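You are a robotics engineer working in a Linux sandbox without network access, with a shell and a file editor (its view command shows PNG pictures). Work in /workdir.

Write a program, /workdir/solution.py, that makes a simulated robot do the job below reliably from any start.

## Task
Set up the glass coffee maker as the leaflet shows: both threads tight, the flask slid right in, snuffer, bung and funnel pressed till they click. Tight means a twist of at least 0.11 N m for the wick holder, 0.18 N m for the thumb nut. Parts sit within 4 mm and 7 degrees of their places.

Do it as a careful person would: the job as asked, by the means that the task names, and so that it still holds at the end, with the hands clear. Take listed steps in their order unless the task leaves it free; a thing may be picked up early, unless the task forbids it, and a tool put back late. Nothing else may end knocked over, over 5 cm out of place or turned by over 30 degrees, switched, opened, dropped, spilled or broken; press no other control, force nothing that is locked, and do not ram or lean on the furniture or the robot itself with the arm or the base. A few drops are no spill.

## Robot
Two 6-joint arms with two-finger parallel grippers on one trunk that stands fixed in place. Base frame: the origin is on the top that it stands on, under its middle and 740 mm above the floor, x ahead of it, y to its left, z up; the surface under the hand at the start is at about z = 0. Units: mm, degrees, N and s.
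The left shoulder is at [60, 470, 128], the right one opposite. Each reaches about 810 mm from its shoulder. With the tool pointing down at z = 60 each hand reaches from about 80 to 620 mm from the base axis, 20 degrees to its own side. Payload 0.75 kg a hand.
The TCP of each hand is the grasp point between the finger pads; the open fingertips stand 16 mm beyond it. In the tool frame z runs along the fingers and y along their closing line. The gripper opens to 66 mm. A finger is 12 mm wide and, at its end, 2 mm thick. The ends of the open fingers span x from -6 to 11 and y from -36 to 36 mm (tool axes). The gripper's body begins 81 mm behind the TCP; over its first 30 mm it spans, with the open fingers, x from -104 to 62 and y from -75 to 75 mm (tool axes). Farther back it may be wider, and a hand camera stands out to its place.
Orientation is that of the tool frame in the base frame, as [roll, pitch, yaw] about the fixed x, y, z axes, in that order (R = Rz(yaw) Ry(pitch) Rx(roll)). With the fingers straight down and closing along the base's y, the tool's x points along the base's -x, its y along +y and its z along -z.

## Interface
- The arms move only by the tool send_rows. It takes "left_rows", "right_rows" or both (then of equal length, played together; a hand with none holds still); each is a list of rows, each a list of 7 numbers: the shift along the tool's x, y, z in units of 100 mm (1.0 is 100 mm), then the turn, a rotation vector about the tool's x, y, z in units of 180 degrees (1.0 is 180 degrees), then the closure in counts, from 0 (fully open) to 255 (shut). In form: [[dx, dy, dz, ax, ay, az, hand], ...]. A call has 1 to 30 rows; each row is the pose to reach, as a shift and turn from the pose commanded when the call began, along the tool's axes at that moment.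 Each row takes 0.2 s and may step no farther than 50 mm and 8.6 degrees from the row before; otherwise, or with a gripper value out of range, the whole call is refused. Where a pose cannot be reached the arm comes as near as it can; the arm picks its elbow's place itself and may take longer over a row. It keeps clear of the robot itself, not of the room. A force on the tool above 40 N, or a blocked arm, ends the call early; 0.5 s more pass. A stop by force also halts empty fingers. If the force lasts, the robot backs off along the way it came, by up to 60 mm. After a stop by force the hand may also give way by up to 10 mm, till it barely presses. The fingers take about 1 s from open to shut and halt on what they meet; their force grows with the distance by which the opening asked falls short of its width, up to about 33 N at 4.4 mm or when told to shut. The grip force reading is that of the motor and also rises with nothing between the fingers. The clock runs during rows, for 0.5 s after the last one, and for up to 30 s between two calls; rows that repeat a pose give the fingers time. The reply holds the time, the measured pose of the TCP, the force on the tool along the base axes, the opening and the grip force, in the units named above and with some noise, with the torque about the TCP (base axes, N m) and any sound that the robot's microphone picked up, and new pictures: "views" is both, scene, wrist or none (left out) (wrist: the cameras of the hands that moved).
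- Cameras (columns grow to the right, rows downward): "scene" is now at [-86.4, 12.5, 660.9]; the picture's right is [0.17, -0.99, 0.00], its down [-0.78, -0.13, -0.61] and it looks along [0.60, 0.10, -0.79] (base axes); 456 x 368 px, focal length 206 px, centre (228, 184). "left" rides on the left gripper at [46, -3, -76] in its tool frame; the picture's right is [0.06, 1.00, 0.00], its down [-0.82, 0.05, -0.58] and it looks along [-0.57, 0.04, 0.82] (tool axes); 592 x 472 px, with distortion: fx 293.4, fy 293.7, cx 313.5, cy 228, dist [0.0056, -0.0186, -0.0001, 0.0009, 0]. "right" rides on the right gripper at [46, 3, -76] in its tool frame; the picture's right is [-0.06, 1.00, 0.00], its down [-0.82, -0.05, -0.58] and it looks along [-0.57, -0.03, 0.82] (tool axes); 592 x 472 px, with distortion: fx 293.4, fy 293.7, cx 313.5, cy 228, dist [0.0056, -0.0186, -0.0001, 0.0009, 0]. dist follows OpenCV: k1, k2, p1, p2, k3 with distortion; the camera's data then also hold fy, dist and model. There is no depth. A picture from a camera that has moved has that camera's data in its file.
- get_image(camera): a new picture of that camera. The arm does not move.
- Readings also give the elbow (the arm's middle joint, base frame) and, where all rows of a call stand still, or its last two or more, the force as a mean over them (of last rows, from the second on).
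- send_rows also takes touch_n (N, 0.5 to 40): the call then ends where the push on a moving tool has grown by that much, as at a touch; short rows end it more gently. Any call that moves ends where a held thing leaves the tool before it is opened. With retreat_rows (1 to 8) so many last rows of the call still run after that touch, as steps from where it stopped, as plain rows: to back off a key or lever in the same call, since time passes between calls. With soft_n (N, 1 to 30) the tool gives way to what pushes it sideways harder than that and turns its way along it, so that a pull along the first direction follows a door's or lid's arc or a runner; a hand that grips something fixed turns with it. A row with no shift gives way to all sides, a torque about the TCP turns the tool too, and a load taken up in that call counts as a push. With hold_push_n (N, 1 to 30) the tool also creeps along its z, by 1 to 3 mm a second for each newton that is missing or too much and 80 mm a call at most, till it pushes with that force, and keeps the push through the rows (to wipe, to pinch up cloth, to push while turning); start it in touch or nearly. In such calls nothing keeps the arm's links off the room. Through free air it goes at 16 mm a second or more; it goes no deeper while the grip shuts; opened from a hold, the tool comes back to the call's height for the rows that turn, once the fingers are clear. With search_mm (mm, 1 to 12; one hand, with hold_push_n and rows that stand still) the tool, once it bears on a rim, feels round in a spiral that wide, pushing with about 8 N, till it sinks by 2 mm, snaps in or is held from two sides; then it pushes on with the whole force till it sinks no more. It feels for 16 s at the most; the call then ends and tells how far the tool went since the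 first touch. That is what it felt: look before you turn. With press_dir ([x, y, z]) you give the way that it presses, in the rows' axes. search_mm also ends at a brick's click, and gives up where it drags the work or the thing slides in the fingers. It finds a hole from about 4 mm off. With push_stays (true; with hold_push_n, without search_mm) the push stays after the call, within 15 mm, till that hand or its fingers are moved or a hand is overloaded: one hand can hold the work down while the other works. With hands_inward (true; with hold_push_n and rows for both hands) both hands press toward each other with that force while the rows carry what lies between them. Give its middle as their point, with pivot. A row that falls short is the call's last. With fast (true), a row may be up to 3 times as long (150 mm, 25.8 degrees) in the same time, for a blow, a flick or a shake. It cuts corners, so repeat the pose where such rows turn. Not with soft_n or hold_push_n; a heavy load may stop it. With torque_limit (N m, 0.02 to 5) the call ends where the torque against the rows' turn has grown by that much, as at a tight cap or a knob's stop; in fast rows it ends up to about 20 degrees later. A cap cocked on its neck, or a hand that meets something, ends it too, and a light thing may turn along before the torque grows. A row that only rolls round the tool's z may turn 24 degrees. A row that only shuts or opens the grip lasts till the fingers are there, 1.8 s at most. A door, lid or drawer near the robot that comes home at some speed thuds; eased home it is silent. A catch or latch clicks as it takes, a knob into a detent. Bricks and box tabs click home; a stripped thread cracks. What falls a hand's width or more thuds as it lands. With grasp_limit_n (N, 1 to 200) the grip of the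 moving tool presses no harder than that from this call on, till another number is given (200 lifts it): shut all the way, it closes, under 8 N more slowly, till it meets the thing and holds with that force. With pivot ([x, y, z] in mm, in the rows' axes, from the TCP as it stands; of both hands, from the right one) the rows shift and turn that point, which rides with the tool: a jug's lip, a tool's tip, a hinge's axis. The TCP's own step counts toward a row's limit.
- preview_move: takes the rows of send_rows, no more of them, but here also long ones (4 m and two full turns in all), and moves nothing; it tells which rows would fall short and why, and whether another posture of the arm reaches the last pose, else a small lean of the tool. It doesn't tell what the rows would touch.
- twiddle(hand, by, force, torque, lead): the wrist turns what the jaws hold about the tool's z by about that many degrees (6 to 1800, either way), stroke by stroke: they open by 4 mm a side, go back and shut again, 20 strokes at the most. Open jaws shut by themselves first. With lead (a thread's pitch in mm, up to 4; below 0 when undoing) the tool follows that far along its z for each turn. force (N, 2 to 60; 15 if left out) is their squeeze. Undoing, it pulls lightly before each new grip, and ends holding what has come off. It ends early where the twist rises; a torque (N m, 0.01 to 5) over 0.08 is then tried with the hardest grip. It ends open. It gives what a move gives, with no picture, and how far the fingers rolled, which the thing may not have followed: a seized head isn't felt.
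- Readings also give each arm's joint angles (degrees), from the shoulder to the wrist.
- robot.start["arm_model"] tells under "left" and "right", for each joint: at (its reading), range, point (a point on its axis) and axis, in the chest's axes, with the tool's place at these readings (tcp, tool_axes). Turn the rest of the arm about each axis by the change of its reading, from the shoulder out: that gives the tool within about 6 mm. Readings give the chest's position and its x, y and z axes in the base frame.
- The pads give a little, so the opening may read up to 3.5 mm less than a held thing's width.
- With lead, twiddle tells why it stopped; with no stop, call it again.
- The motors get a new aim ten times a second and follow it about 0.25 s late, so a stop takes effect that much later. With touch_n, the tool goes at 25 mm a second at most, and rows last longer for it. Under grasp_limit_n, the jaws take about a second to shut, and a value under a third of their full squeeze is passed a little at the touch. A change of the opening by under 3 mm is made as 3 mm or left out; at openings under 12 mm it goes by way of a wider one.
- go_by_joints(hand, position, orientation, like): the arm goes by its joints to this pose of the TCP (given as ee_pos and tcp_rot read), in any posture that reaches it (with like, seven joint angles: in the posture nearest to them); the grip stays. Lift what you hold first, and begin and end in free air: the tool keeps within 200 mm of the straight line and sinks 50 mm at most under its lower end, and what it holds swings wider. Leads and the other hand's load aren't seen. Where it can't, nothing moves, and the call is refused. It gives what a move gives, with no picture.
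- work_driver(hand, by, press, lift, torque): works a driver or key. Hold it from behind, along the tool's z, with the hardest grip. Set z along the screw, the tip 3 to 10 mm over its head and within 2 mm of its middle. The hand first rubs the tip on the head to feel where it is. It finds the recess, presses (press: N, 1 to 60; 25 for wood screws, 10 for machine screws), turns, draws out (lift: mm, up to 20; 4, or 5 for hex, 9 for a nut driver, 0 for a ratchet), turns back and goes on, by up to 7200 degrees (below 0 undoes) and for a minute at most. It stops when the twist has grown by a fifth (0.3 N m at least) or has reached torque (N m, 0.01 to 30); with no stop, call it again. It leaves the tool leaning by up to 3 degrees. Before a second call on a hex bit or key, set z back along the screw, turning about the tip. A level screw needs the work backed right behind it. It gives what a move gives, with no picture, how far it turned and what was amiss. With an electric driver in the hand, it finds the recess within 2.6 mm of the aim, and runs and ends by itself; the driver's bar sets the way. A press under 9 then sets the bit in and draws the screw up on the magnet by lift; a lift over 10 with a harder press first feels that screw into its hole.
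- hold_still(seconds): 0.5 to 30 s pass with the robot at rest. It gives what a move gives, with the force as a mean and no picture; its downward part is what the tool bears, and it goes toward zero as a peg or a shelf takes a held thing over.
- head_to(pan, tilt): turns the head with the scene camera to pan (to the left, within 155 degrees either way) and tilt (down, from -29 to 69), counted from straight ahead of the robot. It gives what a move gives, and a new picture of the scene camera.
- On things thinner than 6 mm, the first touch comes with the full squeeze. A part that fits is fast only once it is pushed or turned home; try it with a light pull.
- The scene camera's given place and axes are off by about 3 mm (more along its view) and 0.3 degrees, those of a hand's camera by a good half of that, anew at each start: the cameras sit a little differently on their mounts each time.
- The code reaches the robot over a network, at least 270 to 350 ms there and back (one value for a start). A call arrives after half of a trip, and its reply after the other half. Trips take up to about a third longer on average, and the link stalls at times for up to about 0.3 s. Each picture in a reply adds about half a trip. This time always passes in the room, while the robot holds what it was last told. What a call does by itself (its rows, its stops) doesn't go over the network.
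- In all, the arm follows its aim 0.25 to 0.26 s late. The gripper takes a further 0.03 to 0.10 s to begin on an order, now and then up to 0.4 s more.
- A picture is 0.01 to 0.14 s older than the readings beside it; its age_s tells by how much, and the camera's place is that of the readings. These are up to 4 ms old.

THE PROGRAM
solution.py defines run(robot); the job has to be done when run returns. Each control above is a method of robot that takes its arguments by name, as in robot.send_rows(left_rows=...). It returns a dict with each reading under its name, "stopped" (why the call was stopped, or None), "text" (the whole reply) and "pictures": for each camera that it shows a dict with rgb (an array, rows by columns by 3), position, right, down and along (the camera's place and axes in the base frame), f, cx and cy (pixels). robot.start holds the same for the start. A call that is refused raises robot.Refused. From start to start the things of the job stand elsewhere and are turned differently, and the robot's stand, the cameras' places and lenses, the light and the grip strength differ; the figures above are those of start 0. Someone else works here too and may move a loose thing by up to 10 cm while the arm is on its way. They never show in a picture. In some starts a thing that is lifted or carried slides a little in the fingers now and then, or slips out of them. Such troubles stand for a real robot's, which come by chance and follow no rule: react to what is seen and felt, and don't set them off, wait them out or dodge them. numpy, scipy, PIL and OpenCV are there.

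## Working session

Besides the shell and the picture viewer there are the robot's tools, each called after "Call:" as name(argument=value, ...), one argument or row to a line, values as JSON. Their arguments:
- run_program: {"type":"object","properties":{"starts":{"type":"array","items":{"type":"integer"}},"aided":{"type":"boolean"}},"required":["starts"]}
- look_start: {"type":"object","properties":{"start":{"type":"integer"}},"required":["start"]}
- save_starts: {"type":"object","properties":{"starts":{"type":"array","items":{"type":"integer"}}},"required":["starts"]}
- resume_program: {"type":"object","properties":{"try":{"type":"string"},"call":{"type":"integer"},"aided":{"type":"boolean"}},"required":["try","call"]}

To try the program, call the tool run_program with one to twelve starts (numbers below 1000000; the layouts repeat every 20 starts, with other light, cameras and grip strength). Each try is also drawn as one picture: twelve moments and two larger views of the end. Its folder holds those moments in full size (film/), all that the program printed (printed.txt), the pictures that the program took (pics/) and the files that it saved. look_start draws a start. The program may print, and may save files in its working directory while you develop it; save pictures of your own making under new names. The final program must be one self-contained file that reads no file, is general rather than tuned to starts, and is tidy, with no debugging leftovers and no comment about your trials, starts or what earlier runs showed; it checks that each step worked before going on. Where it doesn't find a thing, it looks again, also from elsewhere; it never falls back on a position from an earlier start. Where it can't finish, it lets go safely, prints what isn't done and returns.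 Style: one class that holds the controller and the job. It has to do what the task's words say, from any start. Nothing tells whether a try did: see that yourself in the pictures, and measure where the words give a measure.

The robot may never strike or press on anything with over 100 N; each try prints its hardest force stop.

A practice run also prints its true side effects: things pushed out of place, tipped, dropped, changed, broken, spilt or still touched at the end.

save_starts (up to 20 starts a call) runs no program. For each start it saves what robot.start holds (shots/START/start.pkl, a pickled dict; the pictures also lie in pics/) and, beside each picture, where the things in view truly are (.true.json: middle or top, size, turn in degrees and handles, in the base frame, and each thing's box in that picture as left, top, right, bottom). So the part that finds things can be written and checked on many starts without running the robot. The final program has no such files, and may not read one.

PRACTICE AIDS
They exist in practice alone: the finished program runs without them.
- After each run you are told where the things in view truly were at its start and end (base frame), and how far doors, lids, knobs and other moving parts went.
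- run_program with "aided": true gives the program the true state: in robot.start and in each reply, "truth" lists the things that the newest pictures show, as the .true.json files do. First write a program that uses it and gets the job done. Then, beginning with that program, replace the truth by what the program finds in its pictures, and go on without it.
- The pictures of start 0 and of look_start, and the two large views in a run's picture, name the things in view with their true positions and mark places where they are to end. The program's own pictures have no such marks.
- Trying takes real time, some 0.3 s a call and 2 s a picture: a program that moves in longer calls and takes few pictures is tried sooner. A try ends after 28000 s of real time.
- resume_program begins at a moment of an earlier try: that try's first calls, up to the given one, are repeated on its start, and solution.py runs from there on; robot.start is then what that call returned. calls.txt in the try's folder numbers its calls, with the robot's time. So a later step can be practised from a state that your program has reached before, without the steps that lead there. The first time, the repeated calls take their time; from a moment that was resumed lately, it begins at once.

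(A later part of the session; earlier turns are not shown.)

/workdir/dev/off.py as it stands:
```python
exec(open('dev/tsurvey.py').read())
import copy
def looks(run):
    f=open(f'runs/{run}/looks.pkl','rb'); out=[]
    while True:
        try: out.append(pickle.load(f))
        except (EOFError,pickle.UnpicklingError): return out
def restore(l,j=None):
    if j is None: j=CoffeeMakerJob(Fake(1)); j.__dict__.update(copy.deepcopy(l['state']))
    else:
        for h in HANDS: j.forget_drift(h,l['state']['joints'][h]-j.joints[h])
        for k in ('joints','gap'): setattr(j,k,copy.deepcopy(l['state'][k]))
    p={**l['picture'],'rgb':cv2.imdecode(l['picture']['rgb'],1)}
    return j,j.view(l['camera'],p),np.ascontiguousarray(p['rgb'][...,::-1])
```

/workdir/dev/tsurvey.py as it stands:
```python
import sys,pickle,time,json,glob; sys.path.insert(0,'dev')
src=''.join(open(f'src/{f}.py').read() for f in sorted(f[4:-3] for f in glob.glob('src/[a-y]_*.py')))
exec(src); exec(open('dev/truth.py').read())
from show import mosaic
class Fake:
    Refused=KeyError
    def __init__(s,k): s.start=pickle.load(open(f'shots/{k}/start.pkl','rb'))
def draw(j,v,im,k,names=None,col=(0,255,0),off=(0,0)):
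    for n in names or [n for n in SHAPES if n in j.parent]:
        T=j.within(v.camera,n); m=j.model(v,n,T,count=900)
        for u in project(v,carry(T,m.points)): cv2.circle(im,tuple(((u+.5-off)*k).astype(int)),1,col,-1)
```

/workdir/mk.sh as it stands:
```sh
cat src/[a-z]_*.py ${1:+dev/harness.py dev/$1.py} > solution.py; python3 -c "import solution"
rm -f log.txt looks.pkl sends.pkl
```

```bash
cd /workdir && sed -n 1,250p src/h_skills.py
```

```text
    # ------------------------------------------------------------ fitting

    def seat_of(self, name):
        """Where a part belongs on its base, turned about its own axis as it is now."""
        seat = STEPS[name].seat
        if name in THREADS:
            seat = seat @ shift(-UP * THREADS[name].pitch * min(self.turned[name], THREADS[name].run) / 360)
        return seat @ spin(Z, heading_of(inv(seat) @ self.within(STEPS[name].base, name)) * (name != BRACKET))

    def misfit(self, name, offset=np.zeros(3)):
        """How far a part's nose is from its place, in its base's axes, and how far the part leans."""
        actual, wanted = self.within(STEPS[name].base, name), shift(offset) @ self.seat_of(name)
        return moved(actual, nose(name)) - moved(wanted, nose(name)), lean_of(inv(wanted) @ actual)

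    def sits(self, name):
        miss, lean = self.misfit(name)
        return abs(miss[2]) < min(STEPS[name].entry / 2, 3) and norm(miss[:2]) < 3 and lean < 4

    def aim(self, hand, name, offset):
        """The tool's pose that brings its part to an offset from the seat."""
        return self.pose(STEPS[name].base) @ shift(offset) @ self.seat_of(name) @ inv(self.within(hand, name))

    def disturb(self):
        """Allow that the stand and what sits loosely on it have given way."""
        for name in set(self.family(STAND)).intersection(PLAY):
            self.loosen(name, PLAY[name], shift(nose(name)))

    def confirm(self, hand, name):
        """See that a part is still where the hand has come for it."""
        expected = self.pose(name)
        if name not in self.look(hand).seen:
            self.lost.add(name)
            self.loosen(name, (3, 3, 3, 2, 2, 0))
        if not self.known(name) or norm((self.pose(name) - expected)[:3, 3]) > 15:
            raise RuntimeError(f"the {name} is not where it was")

    def check_load(self, hand, name, slip):
        """See how a part lies in the fingers now."""
        self.allow_slip(name, slip)
        if name not in self.look(hand).seen:
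            raise RuntimeError(f"the {name} does not show between the fingers")

    def placings(self, hand, name, grasps, **surroundings):
        """For tool poses in a part's frame, where the tool begins its way to the seat and what that way costs."""
        step = STEPS[name]
        poses = self.pose(step.base) @ shift(approach(name)) @ step.seat @ grasps[:, None]
        poses = np.concatenate([poses, backed(poses[:, -1:], 35)], 1)
        costs = self.trouble(hand, poses, riders=finger_balls(loose_gap(name)), ignore=[name], **surroundings)
        if name == FUNNEL:  # pressed from the side of the fork's mouth, it does not drive the flask out
            costs += 6 - 6 * (inv(self.pose(BRACKET) @ STEPS[FLASK].seat) @ poses[:, -2] @ PAD)[:, 0, 3] / RIM
        return poses[:, 0], costs

    def pick_gap(self, name):
        return wide_gap(name) if self.daring < 6 else loose_gap(name)

    def pickings(self, hand, name, poses, ignore=()):
        """What it costs to bring the open fingers to some poses and to lift a part from there."""
        costs, fingers = np.full(len(poses), np.inf), finger_balls(self.pick_gap(name))
        steep = (poses[:, 2, 2] < -0.45) & (np.abs(poses[:, 2, 1]) < 0.15)
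        costs[steep] = self.trouble(hand, backed(poses[steep, None], [0, 25, 70]), riders=fingers, ignore=ignore, partner=[])
        free = costs < np.inf
        costs[free] += self.trouble(hand, lift_of(name) @ poses[free, None], riders=fingers, ignore=[name], partner=[])
        return costs

    def fittings(self, hand, name, kinds):
        """For each of some kinds' grasps, what it costs to fit the part with it."""
        return np.concatenate([
            np.full(len(poses), drawback + (drawback < np.inf and self.placings(hand, name, poses, partner=[])[1].min()))
            for _, drawback, poses in kinds])

    def go_over(self, name):
        """Choose the hand and grasp that suit both picking a part and fitting it, or else putting it down; go there."""
        kinds = grasps_of(name, 4 if self.daring else 15)
        tilts = np.concatenate([[kind.tilt] * len(kind.poses) for kind in kinds])
        poses = off_table(self.pose(name) @ np.vstack([kind.poses for kind in kinds]))
        detours = DETOUR + np.abs(lean_down(name, tilts)) + np.abs(tilts - 20) / 4
        onward = {hand: np.minimum(self.fittings(hand, name, kinds), detours) for hand in HANDS}
        costs = {hand: self.pickings(hand, name, poses) + onward[hand] for hand in HANDS}
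        hand = min(HANDS, key=lambda hand: costs[hand].min() + self.daring * self.random.normal())
        self.park(OTHER[hand])
        self.grip(hand, self.pick_gap(name))
        best = self.go_to_best(hand, backed(poses, 70), costs[hand])
        return hand, inv(self.pose(name)) @ poses[best], onward[hand][best] < DETOUR

    def set_down(self, hand, name):
        """Put a held part on a free spot of the table from which it is easy to fit, and let go."""
        grasp = inv(self.within(hand, name))
        square = spin(Z, -np.degrees(np.arctan2(-grasp[0, 1], grasp[1, 1])))
        tilt = chart(np.zeros(3), square @ grasp)[5]
        turns = spin(Z, np.arange(0, 360, 20))
        spots = self.table_points(50)
        spots = spots[(beyond(self.table, spots) < -70) & (norm(spots - self.pose(STAND)[:3, 3]) < 330)]
        poses = shift(spots)[:, None] @ turns @ resting(name, spin(Y, lean_down(name, tilt)) @ square) @ grasp
        costs = self.trouble(hand, shift(np.outer([50, 8], UP)) @ poses.reshape(-1, 1, 4, 4)).reshape(poses.shape[:2])
        grasps = np.vstack([kind.poses for kind in grasps_of(name)])
        fittings = {side: self.fittings(side, name, grasps_of(name)) for side in HANDS}
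        for spot, row in zip(spots, costs):
            if row.min() < np.inf:
                rest = shift(spot) @ turns[row.argmin()] @ resting(name, spin(Y, LEANS[name][0])) @ square
                row += min(DETOUR, *(np.min(self.pickings(side, name, off_table(rest @ grasps[cost < np.inf]), [name])
                                            + cost[cost < np.inf], initial=np.inf) for side, cost in fittings.items()))
        poses = poses.reshape(-1, 4, 4)
        self.lower(hand, name, poses[self.go_to_best(hand, shift(50 * UP) @ poses, costs.ravel())])

    def lower(self, hand, name, goal):
        """Lower a held part till it bears, with the tool near a pose; let go and see how it lies."""
        self.glide(hand, shift(12 * UP) @ goal)
        self.feed(hand, shift(-8 * UP) @ goal, -UP, push=3)
        self.press(hand, np.zeros(3))
        self.lose(name)
        self.grip(hand, wide_gap(name))
        self.glide(hand, backed(self.pose(hand), 70))
        self.look(hand)

    def shut_on(self, hand, name, grasp):
        self.settle(hand, self.pose(name) @ grasp)
        self.grip(hand, 0)
        if not max(0.6 * STEPS[name].width, 1) < self.gap[hand] < STEPS[name].width + 5:
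            raise RuntimeError(f"the fingers missed the {name}")

    def pick(self, name):
        """Take a part and lift it; true if the grasp is one to fit it with."""
        self.seek(name)
        hand, grasp, fit = self.go_over(name)
        for close in (False, True):
            if close:
                self.glide(hand, backed(self.pose(name) @ grasp, 22))
            self.confirm(hand, name)
        goal = self.pose(name) @ grasp
        self.feed(hand, goal, unit(goal[:3, 2] - UP), stride=3.5)
        self.shut_on(hand, name, grasp)
        self.attach(name, hand)
        self.base[name] = shift(0, -(self.base[name] @ grasp)[1, 3], 0) @ self.base[name]
        rest, pads = self.pose(name), self.within(name, hand) @ PAD
        self.glide(hand, lift_of(name) @ self.pose(hand))
        self.check_load(hand, name, 1)
        if name not in IN_RACK and self.daring < 9 and (rest @ (self.within(name, hand) @ PAD - pads))[2, 3] > 4:
            self.lower(hand, name, shift((rest - self.pose(name))[2, 3] * UP) @ self.pose(hand))
            raise RuntimeError(f"the {name} slid in the fingers and has been put back")
        return fit

    def fetch(self, name):
        """Bring a part to the start of its approach, putting it down for another grasp if need be; gives the hand."""
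        turns = spin(Z, np.arange(0, 360, 360 if name == BRACKET else 10))
        for _ in range(4):
            well_held = self.daring < 9 if self.parent[name] in HANDS else self.pick(name)
            hand = self.parent[name]
            self.seek(STAND)
            self.park(OTHER[hand])
            poses, costs = self.placings(hand, name, turns @ inv(self.within(hand, name)))
            if well_held and costs.min() < np.inf:
                self.go_to_best(hand, poses, costs)
                return hand
            self.set_down(hand, name)
        raise RuntimeError(f"no grasp suits the {name}")

    def doubt_at_nose(self, name):
        """The level direction in which a part's nose is least sure against its base, as long as the doubt."""
        pose, slope = self.relation(STEPS[name].base, name)
        slope = (self.pose(name)[:3, :3] @ (slope[:3] + np.cross(np.radians(slope[3:]).T, nose(name)).T))[:2]
        values, vectors = np.linalg.eigh(slope @ self.doubt @ slope.T)
        return np.r_[vectors[:, 1], 0] * np.sqrt(values[1])

    def watch(self, hand, name):
        """Let the free hand look from the side at where the other's part goes in; true if it found a place for that."""
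        way = approach(name)
        point = moved(self.pose(STEPS[name].base) @ shift(way[-2]) @ STEPS[name].seat, nose(name))
        postures = self.solve(hand, self.aim(hand, name, way))
        self.grip(OTHER[hand], WIDEST)
        try:
            self.peer(OTHER[hand], point, 150, 20, unit(self.doubt_at_nose(name)), postures)
        except RuntimeError:
            self.park(OTHER[hand])
            return False
        return True

    def line_up(self, hand, name):
        """Bring a held part to the start of its way in; gives the hands whose cameras see it there."""
        gate, onward = approach(name)[1], unit(approach(name)[2] - approach(name)[1])
        cameras, astray = [hand] + [OTHER[hand]] * self.watch(hand, name), True
        for attempt in range(5):
            if astray:
                self.glide(hand, self.aim(hand, name, gate - 8 * onward))
                self.feed(hand, self.aim(hand, name, gate), self.pose(STEPS[name].base)[:3, :3] @ onward,
                          moved(self.within(hand, name), nose(name)))
            self.allow_slip(name, 0.07)
            views = [self.look(camera) for camera in cameras]
            seen = {thing for view in views for thing in view.seen}.difference(views[-1].absent)
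            if name not in seen or seen.isdisjoint([STEPS[name].base, STAND]):
                raise RuntimeError(f"the {name} and its place do not show together")
            if attempt == 0 and (name in (BRACKET, FUNNEL) or norm(self.doubt_at_nose(name)) > 0.6 + (name == ROD)):
                cameras = [hand] + [OTHER[hand]] * self.watch(hand, name)
            astray = norm(self.misfit(name, gate)[0]) > 2.2
            if not astray:
                return cameras
        raise RuntimeError(f"the {name} does not come into line")

    def way_in(self, hand, name):
        """A held part's approach; the rod is let go as low as the fingers reach into the funnel."""
        way = approach(name)
        if name == ROD:
            lower = way[-1] - np.outer(np.arange(2, 18, 2), UP)
            room = self.clearance(hand, self.solve(hand, self.aim(hand, name, lower)), finger_balls(loose_gap(name)))
            way[-1] -= 2 * UP * (room.min(1) > 3).sum()
        return way

    def slide_in(self, hand, name, aside):
        """Move a lined-up part along its way in as far as it goes freely; true if it has entered."""
        step, way = STEPS[name], self.way_in(hand, name)
        for start, end in zip(way[1:], way[2:]):
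            short = self.feed(hand, self.aim(hand, name, end + aside), self.pose(step.base)[:3, :3] @ unit(end - start),
                              moved(self.within(hand, name), nose(name)), step.push)
            if short > np.clip(step.entry / 2 + 1.5, 4.5, 12):
                return False
        return True

    def level_with(self, hand, pose):
        """A pose raised or lowered to the tool's present height."""
        return shift(UP * (self.pose(hand) - pose)[2, 3]) @ pose

    def clicked(self):
        return self.heard.rfind("snap") > self.heard.rfind("pop")

    def press_home(self, hand, name):
        """Press a part into its seat, harder and harder till it clicks, while the hand is kept on its line."""
        start, correction = self.pose(hand), 0
        aim = moved(self.pose(FLASK), nose(FLASK)) - (start @ PAD)[:3, 3]  # so that the flask does not tip in the fork
        way = unit(aim) if name == FUNNEL else -UP
        for force in range(4, CLICKING[name] + 1, 2):
            strayed = self.solve(hand, self.level_with(hand, start)) - self.joints[hand]
            correction += 0.7 * strayed
            self.press(hand, force * way, correction=strayed + correction)
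            if self.clicked():
                break

    def push_in(self, name):
        """Push the flask back to the end of the fork with shut fingers, if it has crept out."""
        if self.misfit(name)[0][0] < 1:
            return
        headings, tilts = np.mgrid[100:261:10, 40:71:5].reshape(2, -1)
        touches = STEPS[name].seat @ hand_pose((26, 0, 119), headings, tilts) @ inv(PAD)
        out = shift(self.misfit(name)[0][0] + 12, 0, 0)
        poses = self.pose(BRACKET) @ np.stack([backed(out @ touches, 30), out @ touches, touches], 1)
        costs = {hand: self.trouble(hand, poses, riders=finger_balls(0), ignore=[name], partner=[])
                 + np.abs(headings - 180) / 20 for hand in HANDS}
        hand = min(HANDS, key=lambda hand: costs[hand].min() + self.daring * self.random.normal())
        self.park(OTHER[hand])
        self.grip(hand, 0)
        touch = touches[self.go_to_best(hand, poses[:, 0], costs[hand])]
```

```bash
cd /workdir && sed -n 251,480p src/h_skills.py; cat src/z_run.py; cat dev/harness.py
```

```text
        self.look(hand)
        for pose in (out @ touch, touch, touch, out @ touch, backed(out @ touch, 30)):
            self.glide(hand, self.pose(BRACKET) @ pose, 3)
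        self.disturb()
        self.loosen(name, (out[0, 3] / 2, 0, 0, 0, 0, 0), inv(self.within(BRACKET, name)))
        self.grip(hand, WIDEST)
        if name not in self.look(hand).seen or not self.sits(name):
            raise RuntimeError(f"the {name} does not go right in")
        self.settle_in(name)

    def insert(self, hand, name):
        """Fit a held part into its seat; gives the hands whose cameras see it there.

        Where it catches, it is drawn back, looked at from another side and tried a little off the mark.
        """
        for attempt in range(6):
            cameras, self.heard = self.line_up(hand, name), ""
            entered = self.slide_in(hand, name, moved(spin(Z, 137 * attempt), (1.4 * (attempt > 1), 0, 0)))
            if entered and name in CLICKING:
                self.press_home(hand, name)
            self.press(hand, np.zeros(3))
            self.disturb()
            self.allow_slip(name, 0.5)
            for camera in cameras:
                self.look(camera)
            if entered and (name in (*CLICKING, ROD) or self.sits(name)):
                return cameras
            self.back_out(hand, name)
        raise RuntimeError(f"the {name} does not go in")

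    def back_out(self, hand, name):
        """Draw a held part back along its way in."""
        way = approach(name)
        across = np.cross(unit(way[2] - way[1]), np.cross(self.misfit(name, way[1])[0], unit(way[2] - way[1])))
        self.glide(hand, self.aim(hand, name, way[1] + across + 8 * unit(way[1] - way[2])), 4)

    def install(self, name):
        """Put a part in its place and see that it stays there."""
        self.seek(name)
        miss = self.misfit(name)[0]
        if name == FLASK and self.parent[name] not in HANDS and abs(miss[2]) < 5 and norm(miss) < 25:
            self.attach(name, BRACKET)  # it hangs in the fork already, from where it is pushed in
            return
        hand = self.fetch(name)
        self.check_load(hand, name, 0.5)
        cameras = self.insert(hand, name)
        self.attach(name, STEPS[name].base)
        if name == ROD:  # it drops the last bit and the funnel's throat centres it
            self.put(name, FUNNEL, STEPS[name].seat, (0.5, 0.5, 1, 0.5, 0.5, 0))
        self.grip(hand, loose_gap(name))
        self.glide(hand, backed(self.pose(hand), 35))
        self.disturb()
        self.loosen(name, (1, 1, 1.5, 2, 2, name == BRACKET), shift(nose(name)))
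        seen = [thing for camera in cameras for thing in self.look(camera).seen]
        if not (self.clicked() if name in CLICKING else name in seen and self.sits(name)):
            raise RuntimeError(f"the {name} is not home")
        self.settle_in(name)
        self.park(OTHER[hand])

    def settle_in(self, name):
        doubts = np.add(PLAY.get(name, 0), (0.4, 0.4, 0.3, 0.5, 1.5, 1) if name == BRACKET else (0.4, 0.4, 0.3, 0.5, 0.5, FREE))
        self.pin(name, STEPS[name].base, self.seat_of(name), doubts)

    # ----------------------------------------------------------- screwing

    def widest_stroke(self, name):
        """The hand that can turn a part farthest in one go, and its poses in the part's frame along that stroke."""
        strokes = []
        for hand in HANDS:
            azimuth = chart(self.shoulder[hand], self.pose(name))[0] - heading_of(self.pose(name))
            handicap = self.footholds(OTHER[hand], [])[1].min() / 5 if name == NUT else 0
            for tilt in range(-20, 41, 5):
                grasps = grasp_of(name, azimuth + np.arange(175, -180, -5), tilt)
                joints = self.solve(hand, self.pose(name) @ grasps)
                room = self.clearance(hand, joints, finger_balls(loose_gap(name)), [name], [])
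                fine = (joint_room(joints) > 4) & (room.min(1) > 2) & (room[:, :HAND_END].min(1) > 8)
                fine[1:] &= np.abs(np.diff(joints, axis=0)).max(1) < 12
                for first, end in np.flatnonzero(np.diff(np.r_[0, fine, 0])).reshape(-1, 2):
                    spare = max(end - first - 45, 0) // 2
                    worth = end - first - 2 * spare - abs(tilt) - handicap + self.daring * self.random.normal()
                    strokes += [(worth, hand, grasps[first + spare:end - spare])] * int(end - first > 6)
        if not strokes:
            raise RuntimeError(f"neither hand has room to turn the {name}")
        return max(strokes, key=lambda stroke: stroke[0])[1:]

    def footholds(self, hand, partner):
        """Poses in the stand's frame in which shut fingers touch its foot, and their costs."""
        places, headings, tilts = np.mgrid[-90:91:30, -180:180:20, 10:51:10].reshape(3, -1)
        tips = moved(spin(Z, places), (45, 0, 14)) + np.outer(6 * np.sin(np.radians(tilts)), UP)
        touches = hand_pose(tips, headings, tilts) @ inv(PAD)
        poses = self.pose(STAND) @ shift(np.outer([40, 8], UP)) @ touches[:, None]
        costs = self.trouble(hand, poses, riders=finger_balls(0), partner=partner)
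        return touches, costs + np.abs(places) / 30 + np.abs(tilts - 30) / 10

    def hold_stand(self, hand, partner):
        """Press the stand's foot onto the table."""
        self.grip(hand, 0)
        touches, costs = self.footholds(hand, partner)
        touch = touches[self.go_to_best(hand, self.pose(STAND) @ shift(40 * UP) @ touches, costs)]
        self.look(hand)
        self.glide(hand, self.pose(STAND) @ touch, 4)
        for force in (5, 10, 12):
            self.press(hand, -force * UP, 2 * PAD[:3, 3])

    def twist(self, hand):
        """The torque about the upright that the tool's roll joint feels."""
        axis = self.read_tool[hand][:3, 2]
        return axis @ self.reply[hand + "_torque"] / axis[2]

    def swing(self, hand, name, tool, start, end, push=0, **options):
        """Turn the tool clockwise about a part's axis, between two angles from a pose; true if it got there."""
        angles = np.r_[np.linspace(start, end, int(abs(end - start) / 7) + 2), end]
        centre = shift(self.pose(name)[:3, 3])
        path = self.solve(hand, centre @ spin(Z, -angles) @ inv(centre) @ tool)
        return self.send(hand, self.orders_for(hand, path) + self.bearing(hand, path[1:], -push * UP), **options)

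    def stroke(self, hand, name, span, idle):
        """Turn a gripped part, step by step once it nears its seat, till it is tight or the stroke is used up."""
        thread, tool, angle = THREADS[name], self.pose(hand), 0
        self.press(hand, -thread.push * UP)
        while angle < span and self.tightness[name] < thread.twist:
            free, twist = thread.run - 120 - self.turned[name], self.tightness[name]
            step = min(span - angle, max(free, 0.6 * (thread.twist - twist) / thread.stiffness, 3))
            guard = {"torque_limit": 0.1} if step > 20 else {}
            if not self.swing(hand, name, self.level_with(hand, tool), angle, angle + step, thread.push, **guard):
                self.turned[name] = max(self.turned[name], thread.run - 120)
                return
            angle += step
            self.turned[name] += step
            expected = twist + thread.stiffness * step * (twist > 0.08 and not guard)
            felt = self.twist(hand) - idle
            self.tightness[name] = min((expected + felt) / 2, felt + 0.03)

    def screw(self, name):
        """Turn a part down its thread, stroke by stroke, till it is tight."""
        self.seek(name)
        if self.parent[name] != STEPS[name].base:
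            self.turned[name] = self.tightness[name] = 0
            self.install(name)
        hand, grasps = self.widest_stroke(name)
        span, gap = 5 * (len(grasps) - 1), loose_gap(name)
        self.park(OTHER[hand])
        if name == NUT:  # the post stands at the stand's edge, where a push on the nut would not keep the stand still
            self.hold_stand(OTHER[hand], [self.joints[hand], *self.solve(hand, self.pose(name) @ grasps[::6])])
        self.grip(hand, gap)
        middle = len(grasps) // 2
        self.go_to_best(hand, backed(self.pose(name) @ grasps[[middle]], 35), np.zeros(1))
        self.confirm(hand, name)
        self.glide(hand, self.pose(name) @ grasps[middle], 5)
        tool, idle = self.pose(hand), []
        for angle in range(0, 15, 3):
            self.swing(hand, name, tool, angle, angle + 3)
            idle.append(self.twist(hand))
        while self.tightness[name] < THREADS[name].twist:
            if self.turned[name] > THREADS[name].run + 720:
                raise RuntimeError(f"the {name} does not get tight")
            turned = (heading_of(self.pose(name) @ grasps[0]) - heading_of(self.pose(hand)) + 30) % 360 - 30
            self.swing(hand, name, self.pose(name) @ grasps[0], turned, 0)
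            self.press(hand, np.zeros(3))
            self.resync(hand)
            self.look(hand)
            self.shut_on(hand, name, grasps[0])
            self.stroke(hand, name, span, np.mean(idle))
            self.press(hand, np.zeros(3))
            self.grip(hand, gap)
            self.disturb()
            self.base[name][2, 3] = self.seat_of(name)[2, 3]
        self.glide(hand, backed(self.pose(hand), 35))
        self.loosen(name, (0.5, 0.5, 2, 1, 1, 0))
        if name == NUT:  # it has drawn the bracket level
            self.loosen(BRACKET, (0, 0, 0.3, 1, 2, 1.5))
        self.look(hand)
        if not self.sits(name):
            raise RuntimeError(f"the {name} is not screwed down")
        self.settle_in(name)

    # ------------------------------------------------------------ the job

    def withdraw(self):
        """Let go of whatever is not being carried, and back away from what is close."""
        for hand in HANDS:
            name = self.held(hand)
            if self.clearance(hand, self.joints[hand][None]).min() > 8:
                continue
            self.press(hand, np.zeros(3))
            if not name:
                self.grip(hand, max(self.opening[hand], self.gap[hand] + 15))
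                self.glide(hand, backed(self.pose(hand), 35))
            elif norm(self.misfit(name)[0][:2]) < 8 + norm(approach(name)[1, :2]):
                self.back_out(hand, name)

    def retire(self, hand):
        """Leave a hand empty and out of the way."""
        if self.held(hand):
            self.set_down(hand, self.held(hand))
        self.park(hand)

    def persist(self, action, subject):
        """Try a step till it works, each time more freely; false if it never does."""
        for daring in (0, 3, 3, 6, 9, 3, 6, 9, 12, 6, 15, 20):
            self.daring = daring
            try:
                action(subject)
                return True
            except self.mishaps as mishap:
                print(f"{action.__name__} ({subject}): {mishap}")
            finally:
                with suppress(*self.mishaps):
                    self.withdraw()
        return False

    def work(self):
        """Go through the leaflet's steps in their order, as far as they succeed."""
        steps = [(self.survey, "scene"), (self.calibrate, STAND), (self.seek, RACK), (self.seek, FLASK)]
        for name in STEPS:
            steps += [(self.install, name)] + [(self.screw, name)] * (name in THREADS)
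            steps += [(self.push_in, FLASK)] * (name in (FLASK, BUNG, FUNNEL, ROD, LID))
        while steps and self.persist(*steps[0]):
            del steps[0]
        steps += [(self.retire, hand) for hand in HANDS if not self.persist(self.retire, hand)]
        undone = dict.fromkeys(f"{action.__name__} ({subject})" for action, subject in steps)
        print("Not done: " + ", ".join(undone) if undone else "The coffee maker is set up.")


def run(robot):
    CoffeeMakerJob(robot).work()


import pickle, time, os, sys, copy, traceback, resource, glob
exec(open('/workdir/dev/truth.py').read())
KEYS=('parent','base','bias','doubt','joints','gap','opening','table','leaflet','wood','read_tool','order','slack','shoulder','lost','tumbled','sides','turned','tightness','daring','heard')
LOG=open('log.txt','w')
def log(*a): print(*a,file=LOG,flush=True)
class Proxy:
    def __init__(s,robot,calls=0): s.robot=robot; s.calls=calls; s.start=robot.start; s.Refused=robot.Refused; s.truth={}; s.clock=robot.start.get('clock',0); s.take(robot.start)
    def take(s,r):
        for t in r.get('truth') or []:
            if t['name'] in TN: s.truth[TN[t['name']]]=t
    def __getattr__(s,name):
        def call(**a):
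            st=[f.name for f in traceback.extract_stack()[:-1] if f.name not in ('call','run','work','persist','<module>','send','view','step','ease','_run_code','_run_module_as_main','go_to_best','follow')][-4:]
            try: r=getattr(s.robot,name)(**a)
            except s.Refused as e: log('  REFUSED',name,e); raise
            s.calls+=1; s.take(r); s.clock=r.get('clock',s.clock)
            odd=[l[:230] for l in r['text'].split('\n') if l and not l.startswith(('left_','right_','clock','chest','head','truth','left joints','right joints','taken'))]
            if name!='get_image':
                h='left' if 'left_rows' in a else 'right' if 'right_rows' in a else s.__dict__.get('hand','left'); s.hand=h
                log(f"{s.calls} t{s.clock:.0f} {'/'.join(st)} {h[0]} n{len(a.get(h+'_rows',[]))} p{np.array(r[h+'_ee_pos'])} F{np.array(r[h+'_force'])} T{np.array(r[h+'_torque'])} g{r[h+'_finger_gap']}",*['\n   ~ '+o for o in odd])
            return r
        return call
class Dev(CoffeeMakerJob):
    nlook=0
    def state(self): return copy.deepcopy({k:getattr(self,k) for k in KEYS})
    def view(self,camera,picture=None):
        r=self.robot.get_image(camera=camera); p=r['pictures'][camera]; self.nlook+=1
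        pickle.dump(dict(camera=camera,picture={**p,'rgb':cv2.imencode('.png',p['rgb'])[1]},state=self.state(),truth=r.get('truth'),call=self.robot.calls),LOOKS); LOOKS.flush()
        log(f"{self.robot.calls} LOOK {self.nlook-1} {camera}",'/'.join([f.name for f in traceback.extract_stack()[:-1] if f.name not in('look','step','run','work','persist')][-3:]))
        return CoffeeMakerJob.view(self,camera,p)
    def err(self,n):
        t=self.robot.truth.get(n)
        if t is None: return ''
        c=moved(self.pose(n),(SKINS[n].min(0)+SKINS[n].max(0))/2*[n in ANGULAR,0,1])
        return f"err{(c-t['centre']).round(1)} tilt {lean_of(self.pose(n)):.1f}/{t['tilt']}"+(f" yaw {wrap(heading_of(self.pose(n))-t['yaw']):.1f}" if n in ANGULAR else '')
    def sight(self,view,name):
        self.last=None; ok=CoffeeMakerJob.sight(self,view,name)
        if self.last:
            f,m,e,prior,spread,sl=self.last; d=six_of(inv(prior)@f.pose)
            log(f"      {name:13s}{'ok' if ok else 'NO'} n{f.shown} fit{f.fit:.2f} ev{e:.0f} chi{d@np.linalg.solve(spread,d):.0f} d{norm(f.pose[:3,3]):.0f} mv{d.round(1)}"+f" SLID{sl}"*(sl>0),self.err(name))
        return ok
    def find(self,view):
        lost=set(self.lost); f=CoffeeMakerJob.find(self,view)
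        if lost: log('      lost',sorted(lost),'found',f)
        return f
    def misfit(self,name,offset=np.zeros(3)):
        m=CoffeeMakerJob.misfit(self,name,offset); log('      misfit',name,m[0],f"lean {m[1]:.1f} doubt {norm(self.doubt_at_nose(name)):.2f}"); return m
    def send(self,hand,orders,**o):
        rec=dict(hand=hand,o0=self.order[hand].copy(),orders=np.array(orders),q0=self.joints[hand].copy(),slack=self.slack[hand].copy(),held=self.held(hand),by=[f.name for f in traceback.extract_stack()[-4:-1]])
        try: return CoffeeMakerJob.send(self,hand,orders,**o)
        finally: pickle.dump({**rec,'q1':self.joints[hand],'F':self.reply[hand+'_force'],'T':self.reply[hand+'_torque'],'call':self.robot.calls,'stopped':self.reply['stopped']},SENDS); SENDS.flush()
    def twist(self,hand):
        t=CoffeeMakerJob.twist(self,hand); log(f'      twist {t:.3f}',*[round(v) for v in self.turned.values()]); return t
    def go_to_best(self,h,p,c):
        t=time.process_time(); b=CoffeeMakerJob.go_to_best(self,h,p,c); log(f"      went {h} chart{chart(self.shoulder[h],p[b]).round()} cost {c[b]:.0f} cpu {time.process_time()-t:.1f}"); return b
    def persist(self,action,name):
        def step(name):
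            pickle.dump(dict(state=self.state(),calls=self.robot.calls,clock=self.robot.clock,read=[self.reply[h+'_ee_pos'] for h in HANDS],step=(action.__name__,name),turn=self.random),open(f'ck_{self.robot.calls}.pkl','wb'))
            log(f'=== {action.__name__} {name} call {self.robot.calls} t{self.robot.clock:.0f} wall {time.time()-T0:.0f} cpu {time.process_time():.0f}')
            try: action(name)
            except Exception as e:
                log('!!!',e,[f.name for f in traceback.extract_tb(e.__traceback__)]); print(f'[{self.robot.calls}]',end=' '); raise
        if self.skip:
            if self.skip!=(action.__name__,name): return True
            self.skip=None
        step.__name__=action.__name__; c=self.robot.calls; ok=CoffeeMakerJob.persist(self,step,name)
        if self.robot.calls>c and action.__name__ in ('install','screw','push_in'): print(f'{name[:4] if action.__name__=="install" else action.__name__}@{c}',end=' ',flush=True)
        if STOP==(action.__name__,name): raise SystemExit
        return ok
    skip=None
LOOKS=open('looks.pkl','wb'); SENDS=open('sends.pkl','wb'); T0=time.time(); STOP=None
def make(robot):
    if robot.start['clock']<1: return Dev(Proxy(robot))
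    c=pickle.loads(CK); j=Dev.__new__(Dev); CoffeeMakerJob.__init__(j,SimpleNamespace(start=c['start'],Refused=robot.Refused))
    j.__dict__.update(c['state']); [j.resync(h) for h in HANDS]; j.robot=Proxy(robot,c['calls']); j.reply=robot.start; j.random=c['turn']; j.skip=c['step']; return j
```

```bash
cd /workdir && cat dev/t11.py; cat dev/t40.py; cat dev/t5.py | head -40; cat rs lg sl; ls runs | tail -15
```

```text
exec(open('dev/tsurvey.py').read()); exec(open('dev/fake.py').read())
import os,re
class Mock(CoffeeMakerJob):
    def look(s,c): return SimpleNamespace(seen=list(THINGS),absent=[])
    def press(s,*a,**k): s.heard="snap"
    def allow_slip(s,*a): pass
    def doubt_at_nose(s,n):
        h=s.parent[n]; return .1*unit((s.pose(n)-s.pose(LENS[h]))[:3,3]*[1,1,0]+1e-3)
    def shut_on(s,h,n,g):
        s.robot.width[h]=STEPS[n].width; CoffeeMakerJob.shut_on(s,h,n,g); s.robot.width[h]=0 if s.mode=='screw' else s.robot.width[h]
    def grip(s,h,o):
        if o: s.robot.width[h]=0
        CoffeeMakerJob.grip(s,h,o)
    def twist(s,h): return max(0,s.turned[s.cur]-THREADS[s.cur].run)*THREADS[s.cur].stiffness if s.opening[h]==0 else 0
    def go_to_best(s,h,p,c):
        b=CoffeeMakerJob.go_to_best(s,h,p,c); f=sys._getframe(1).f_code.co_name
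        if f!='park':
            ch=chart(s.shoulder[h],p[b]); e=''
            if f=='peer': r=s.pose(LENS[h])[:3,3]-sys._getframe(1).f_locals['point']; e=f" d{norm(r):.0f} el{np.degrees(np.arcsin(r[2]/norm(r))):.0f}"
            s.out.append(f"{f[:4]} {h[0]} t{ch[5]:.0f} c{c[b]:.0f}{e}")
        return b
    def lose(s,n):
        CoffeeMakerJob.lose(s,n); P=s.pose(n); l=min(LEANS[n],key=lambda l:abs(l-lean_of(P))); d=P[:3,2]
        s.out.append(f'DOWN {P[:2,3].round()} lean {lean_of(P):.0f}')
        s.base[n]=resting(n,shift(P[:3,3])@(spin(Z,heading_of(P)) if l==0 else spin(Z,np.degrees(np.arctan2(d[1],d[0])))@spin(Y,l))); s.lost.discard(n)
    def persist(s,a,n):
        def b(n):
            try: a(n)
            except RuntimeError as e:
                import traceback; raise RuntimeError(str(e)+' in '+'/'.join(f.name for f in traceback.extract_tb(e.__traceback__)[2:]))
        b.__name__=a.__name__
        if not CoffeeMakerJob.persist(s,b,n): raise RuntimeError('gave up '+n)
    def widest_stroke(s,n):
        h,g=CoffeeMakerJob.widest_stroke(s,n); s.out.append(f'span{5*len(g)-5}'); return h,g
Kin.hold_still=lambda s,**a:dict(s.r); Kin.Refused=KeyError
def setup(k):
    r=Kin(k); j=Mock(r); j.out=[]
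    j.put(LENS['scene'],None,lens_pose(r.start['pictures']['scene']),np.ones(6)); j.survey_table(j.view('scene',r.start['pictures']['scene']))
    j.sides={17:(-660,560),0:(-575,660),4:(-575,660),10:(-575,660)}.get(k%20,(-600,600))
    for h in HANDS: j.bias[SLOT[h,'flex']]=0
    for n,T in layout(k).items():
        if n in THINGS and n not in IN_RACK: j.put(n,None,T,np.ones(6))
    j.lost=set(); return r,j
if __name__=='__main__':
  for k in map(int,sys.argv[1:]):
    r,j=setup(k); t0=time.time(); print('== layout',k)
    try:
        for n in STEPS:
            j.cur=n; j.out=[]; c0=r.r['clock']; t1=time.time(); j.mode='put'; j.persist(j.install,n)
            if n in THREADS: j.mode='screw'; j.persist(j.screw,n)
            (os.environ.get('V') or any(int(c)>55 for c in re.findall(r' c(\d+)',' '.join(j.out))) or any(int(c)<60 for c in re.findall(r'span(\d+)',' '.join(j.out))) or not any(o.startswith('peer') for o in j.out)) and print(f"  {n[:7]:8}{r.r['clock']-c0:4.0f}s {time.time()-t1:3.0f}cpu",' | '.join(j.out),flush=True)
    except RuntimeError as e: print('FAIL',e,j.out)
    print('total',round(r.r['clock']),r.calls,round(time.time()-t0))
"""t40.py NAME RUN A B : seek a tumbled part afresh in each look of these calls"""
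exec(open('dev/off.py').read())
name=eval(sys.argv[1]); run=sys.argv[2].replace('_','_start'); A,B=map(int,sys.argv[3:5]); truth=None
def mid(n,P): return moved(P,(SKINS[n].min(0)+SKINS[n].max(0))/2*[n in ANGULAR,0,1])
for l in looks(run):
    for t in l['truth'] or []:
        if TN.get(t['name'])==name: truth=t
    if not A<=l['call']<=B: continue
    j,v,im=restore(l); j.lose(name); j.lost={name}; t0=time.time()
    for n in THINGS:
        if n!=name and j.pose(n)[2,3]>-100 and l['camera']!='scene' and cells_of(v,carry(j.within(v.camera,n),HULLS[n]))[1].any(): j.sight(v,n)
    f=[j.judge(v,name,s,2,1,j.neighbours(name,s)) for s in j.seats(name)]
    j.blot(v,filter(j.known,THINGS)); f+=j.candidates(v,name,reach_for(v,name)); f.sort(key=lambda x:-x[0])
    print(l['call'],l['camera'],f"d{norm(j.pose(v.camera)[:3,3]-truth['centre']):.0f} true tilt {truth['tilt']}",' | '.join(f"{s:.0f} {(mid(name,P)-truth['centre']).round().astype(int)} {lean_of(P):.0f}" for s,P in f[:4]),f'{time.time()-t0:.1f}s')
exec(open('dev/tsurvey.py').read())
DEBUG=len(sys.argv)<4
for s in map(int,sys.argv[1:]):
    t0=time.time(); f=Fake(s); j=CoffeeMakerJob(f); v=j.view('scene',f.start['pictures']['scene']); j.survey_table(v); L=layout(s); out=[]
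    for g in ((STAND,LID,FLASK,BUNG,BURNER,BRACKET),(FULL_RACK,),(NUT,WICK,SNUFFER)): j.find(v,g)
    for n in THINGS:
        if n in IN_RACK or n not in L: continue
        if n not in j.parent: out.append(n+' missing'); continue
        d=norm((j.pose(n)-L[n])[:2,3]); a=abs(wrap(heading_of(j.pose(n))-heading_of(L[n])))*(n in ANGULAR)
        if d>11 or a>6: out.append(f'{n} {d:.0f} {a:.0f}'+''.join(' =='+m for m in L if norm((j.pose(n)-L[m])[:2,3])<12))
    print(f'{s:2}',out,round(time.time()-t0,1),flush=True)
#!/bin/sh
# rs RUN CALL : build solution.py with that checkpoint inside
sh mk.sh ${3:-m1}; python3 - $1 $2 <<'P'
import sys,pickle,base64,zlib
c=pickle.load(open(f'runs/{sys.argv[1]}/ck_{sys.argv[2]}.pkl','rb')); s=pickle.load(open('shots/1/start.pkl','rb'))
for p in s['pictures'].values(): p['rgb']=None
c['start']=s
open('solution.py','a').write(f"\nimport zlib,base64\nCK=zlib.decompress(base64.b64decode({base64.b64encode(zlib.compress(pickle.dumps(c)))!r}))\n")
P
rm -f log.txt looks.pkl sends.pkl
#!/bin/sh
# lg RUN A B [regex of lines to drop]
awk -v a=$2 -v b=$3 '/^[0-9]+ /{on=($1>=a&&$1<=b)} on' runs/$1/log.txt | grep -v -E "^      (${4:-lost})" | sed -E 's/(_run_module_as_main|_run_code|go_to_best|follow)\///g; s/\/drive//; s/ +/ /g' | cut -c1-${W:-150}
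#!/bin/sh
# sl RUN END N : the N calls before END, only moves and misfits
./lg $1 $(($2-${3:-12})) $2 "lost|went|stand|burner|flask|funnel|filter|lid|bung|thumb|snuffer|wick|bracket" | grep -v LOOK | sed -E 's/install\///; s/ T\[[^]]*\]//'
049_start6
049_start8
049_start9
050_start0
050_start10
050_start12
050_start13
050_start14
050_start15
050_start16
050_start17
050_start2
050_start3
050_start4
050_start7
```

```bash
cd /workdir && sh mk.sh m1 && (timeout 500 python3 dev/t11.py 0 3 > /tmp/a.txt 2>&1 & timeout 500 python3 dev/t11.py 7 17 > /tmp/b.txt 2>&1; wait; cut -c1-220 /tmp/a.txt /tmp/b.txt)
```

```text
== layout 0
  burner   105s   4cpu go_o r t20 c317 | set_ r t20 c57 | DOWN [350.  -0.] lean 0 | go_o l t10 c46 | fetc l t10 c27 | peer r t45 c23 d187 el26
  wick ho  366s   5cpu go_o r t40 c323 | set_ r t40 c45 | DOWN [350.   0.] lean 0 | go_o l t10 c27 | fetc l t10 c9 | peer r t45 c18 d187 el26 | span35 | scre l t-0 c0
  snuffer  113s   3cpu go_o r t20 c314 | set_ r t20 c53 | DOWN [300.  -0.] lean 0 | go_o l t-10 c34 | fetc l t-10 c16 | peer r t55 c17 d187 el16
install (bung): no clear way for the left arm in fetch/pick/go_over/go_to_best/go_to_best
  bung      63s   1cpu go_o r t60 c130 | fetc r t60 c24 | peer l t55 c13 d150 el16
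total 1473 797 23
== layout 3
total 1071 497 20
== layout 7
  wick ho  351s   3cpu go_o l t10 c27 | fetc l t10 c9 | peer r t55 c13 d187 el16 | span30 | scre l t-0 c0
  bracket  117s   4cpu go_o r t-20 c329 | set_ r t-20 c55 | DOWN [ 300. -150.] lean 0 | go_o r t10 c33 | fetc r t10 c12 | peer l t75 c14 d150 el-4 | peer l t75 c12 d150 el-4
total 1311 675 20
== layout 17
total 1069 500 19
```

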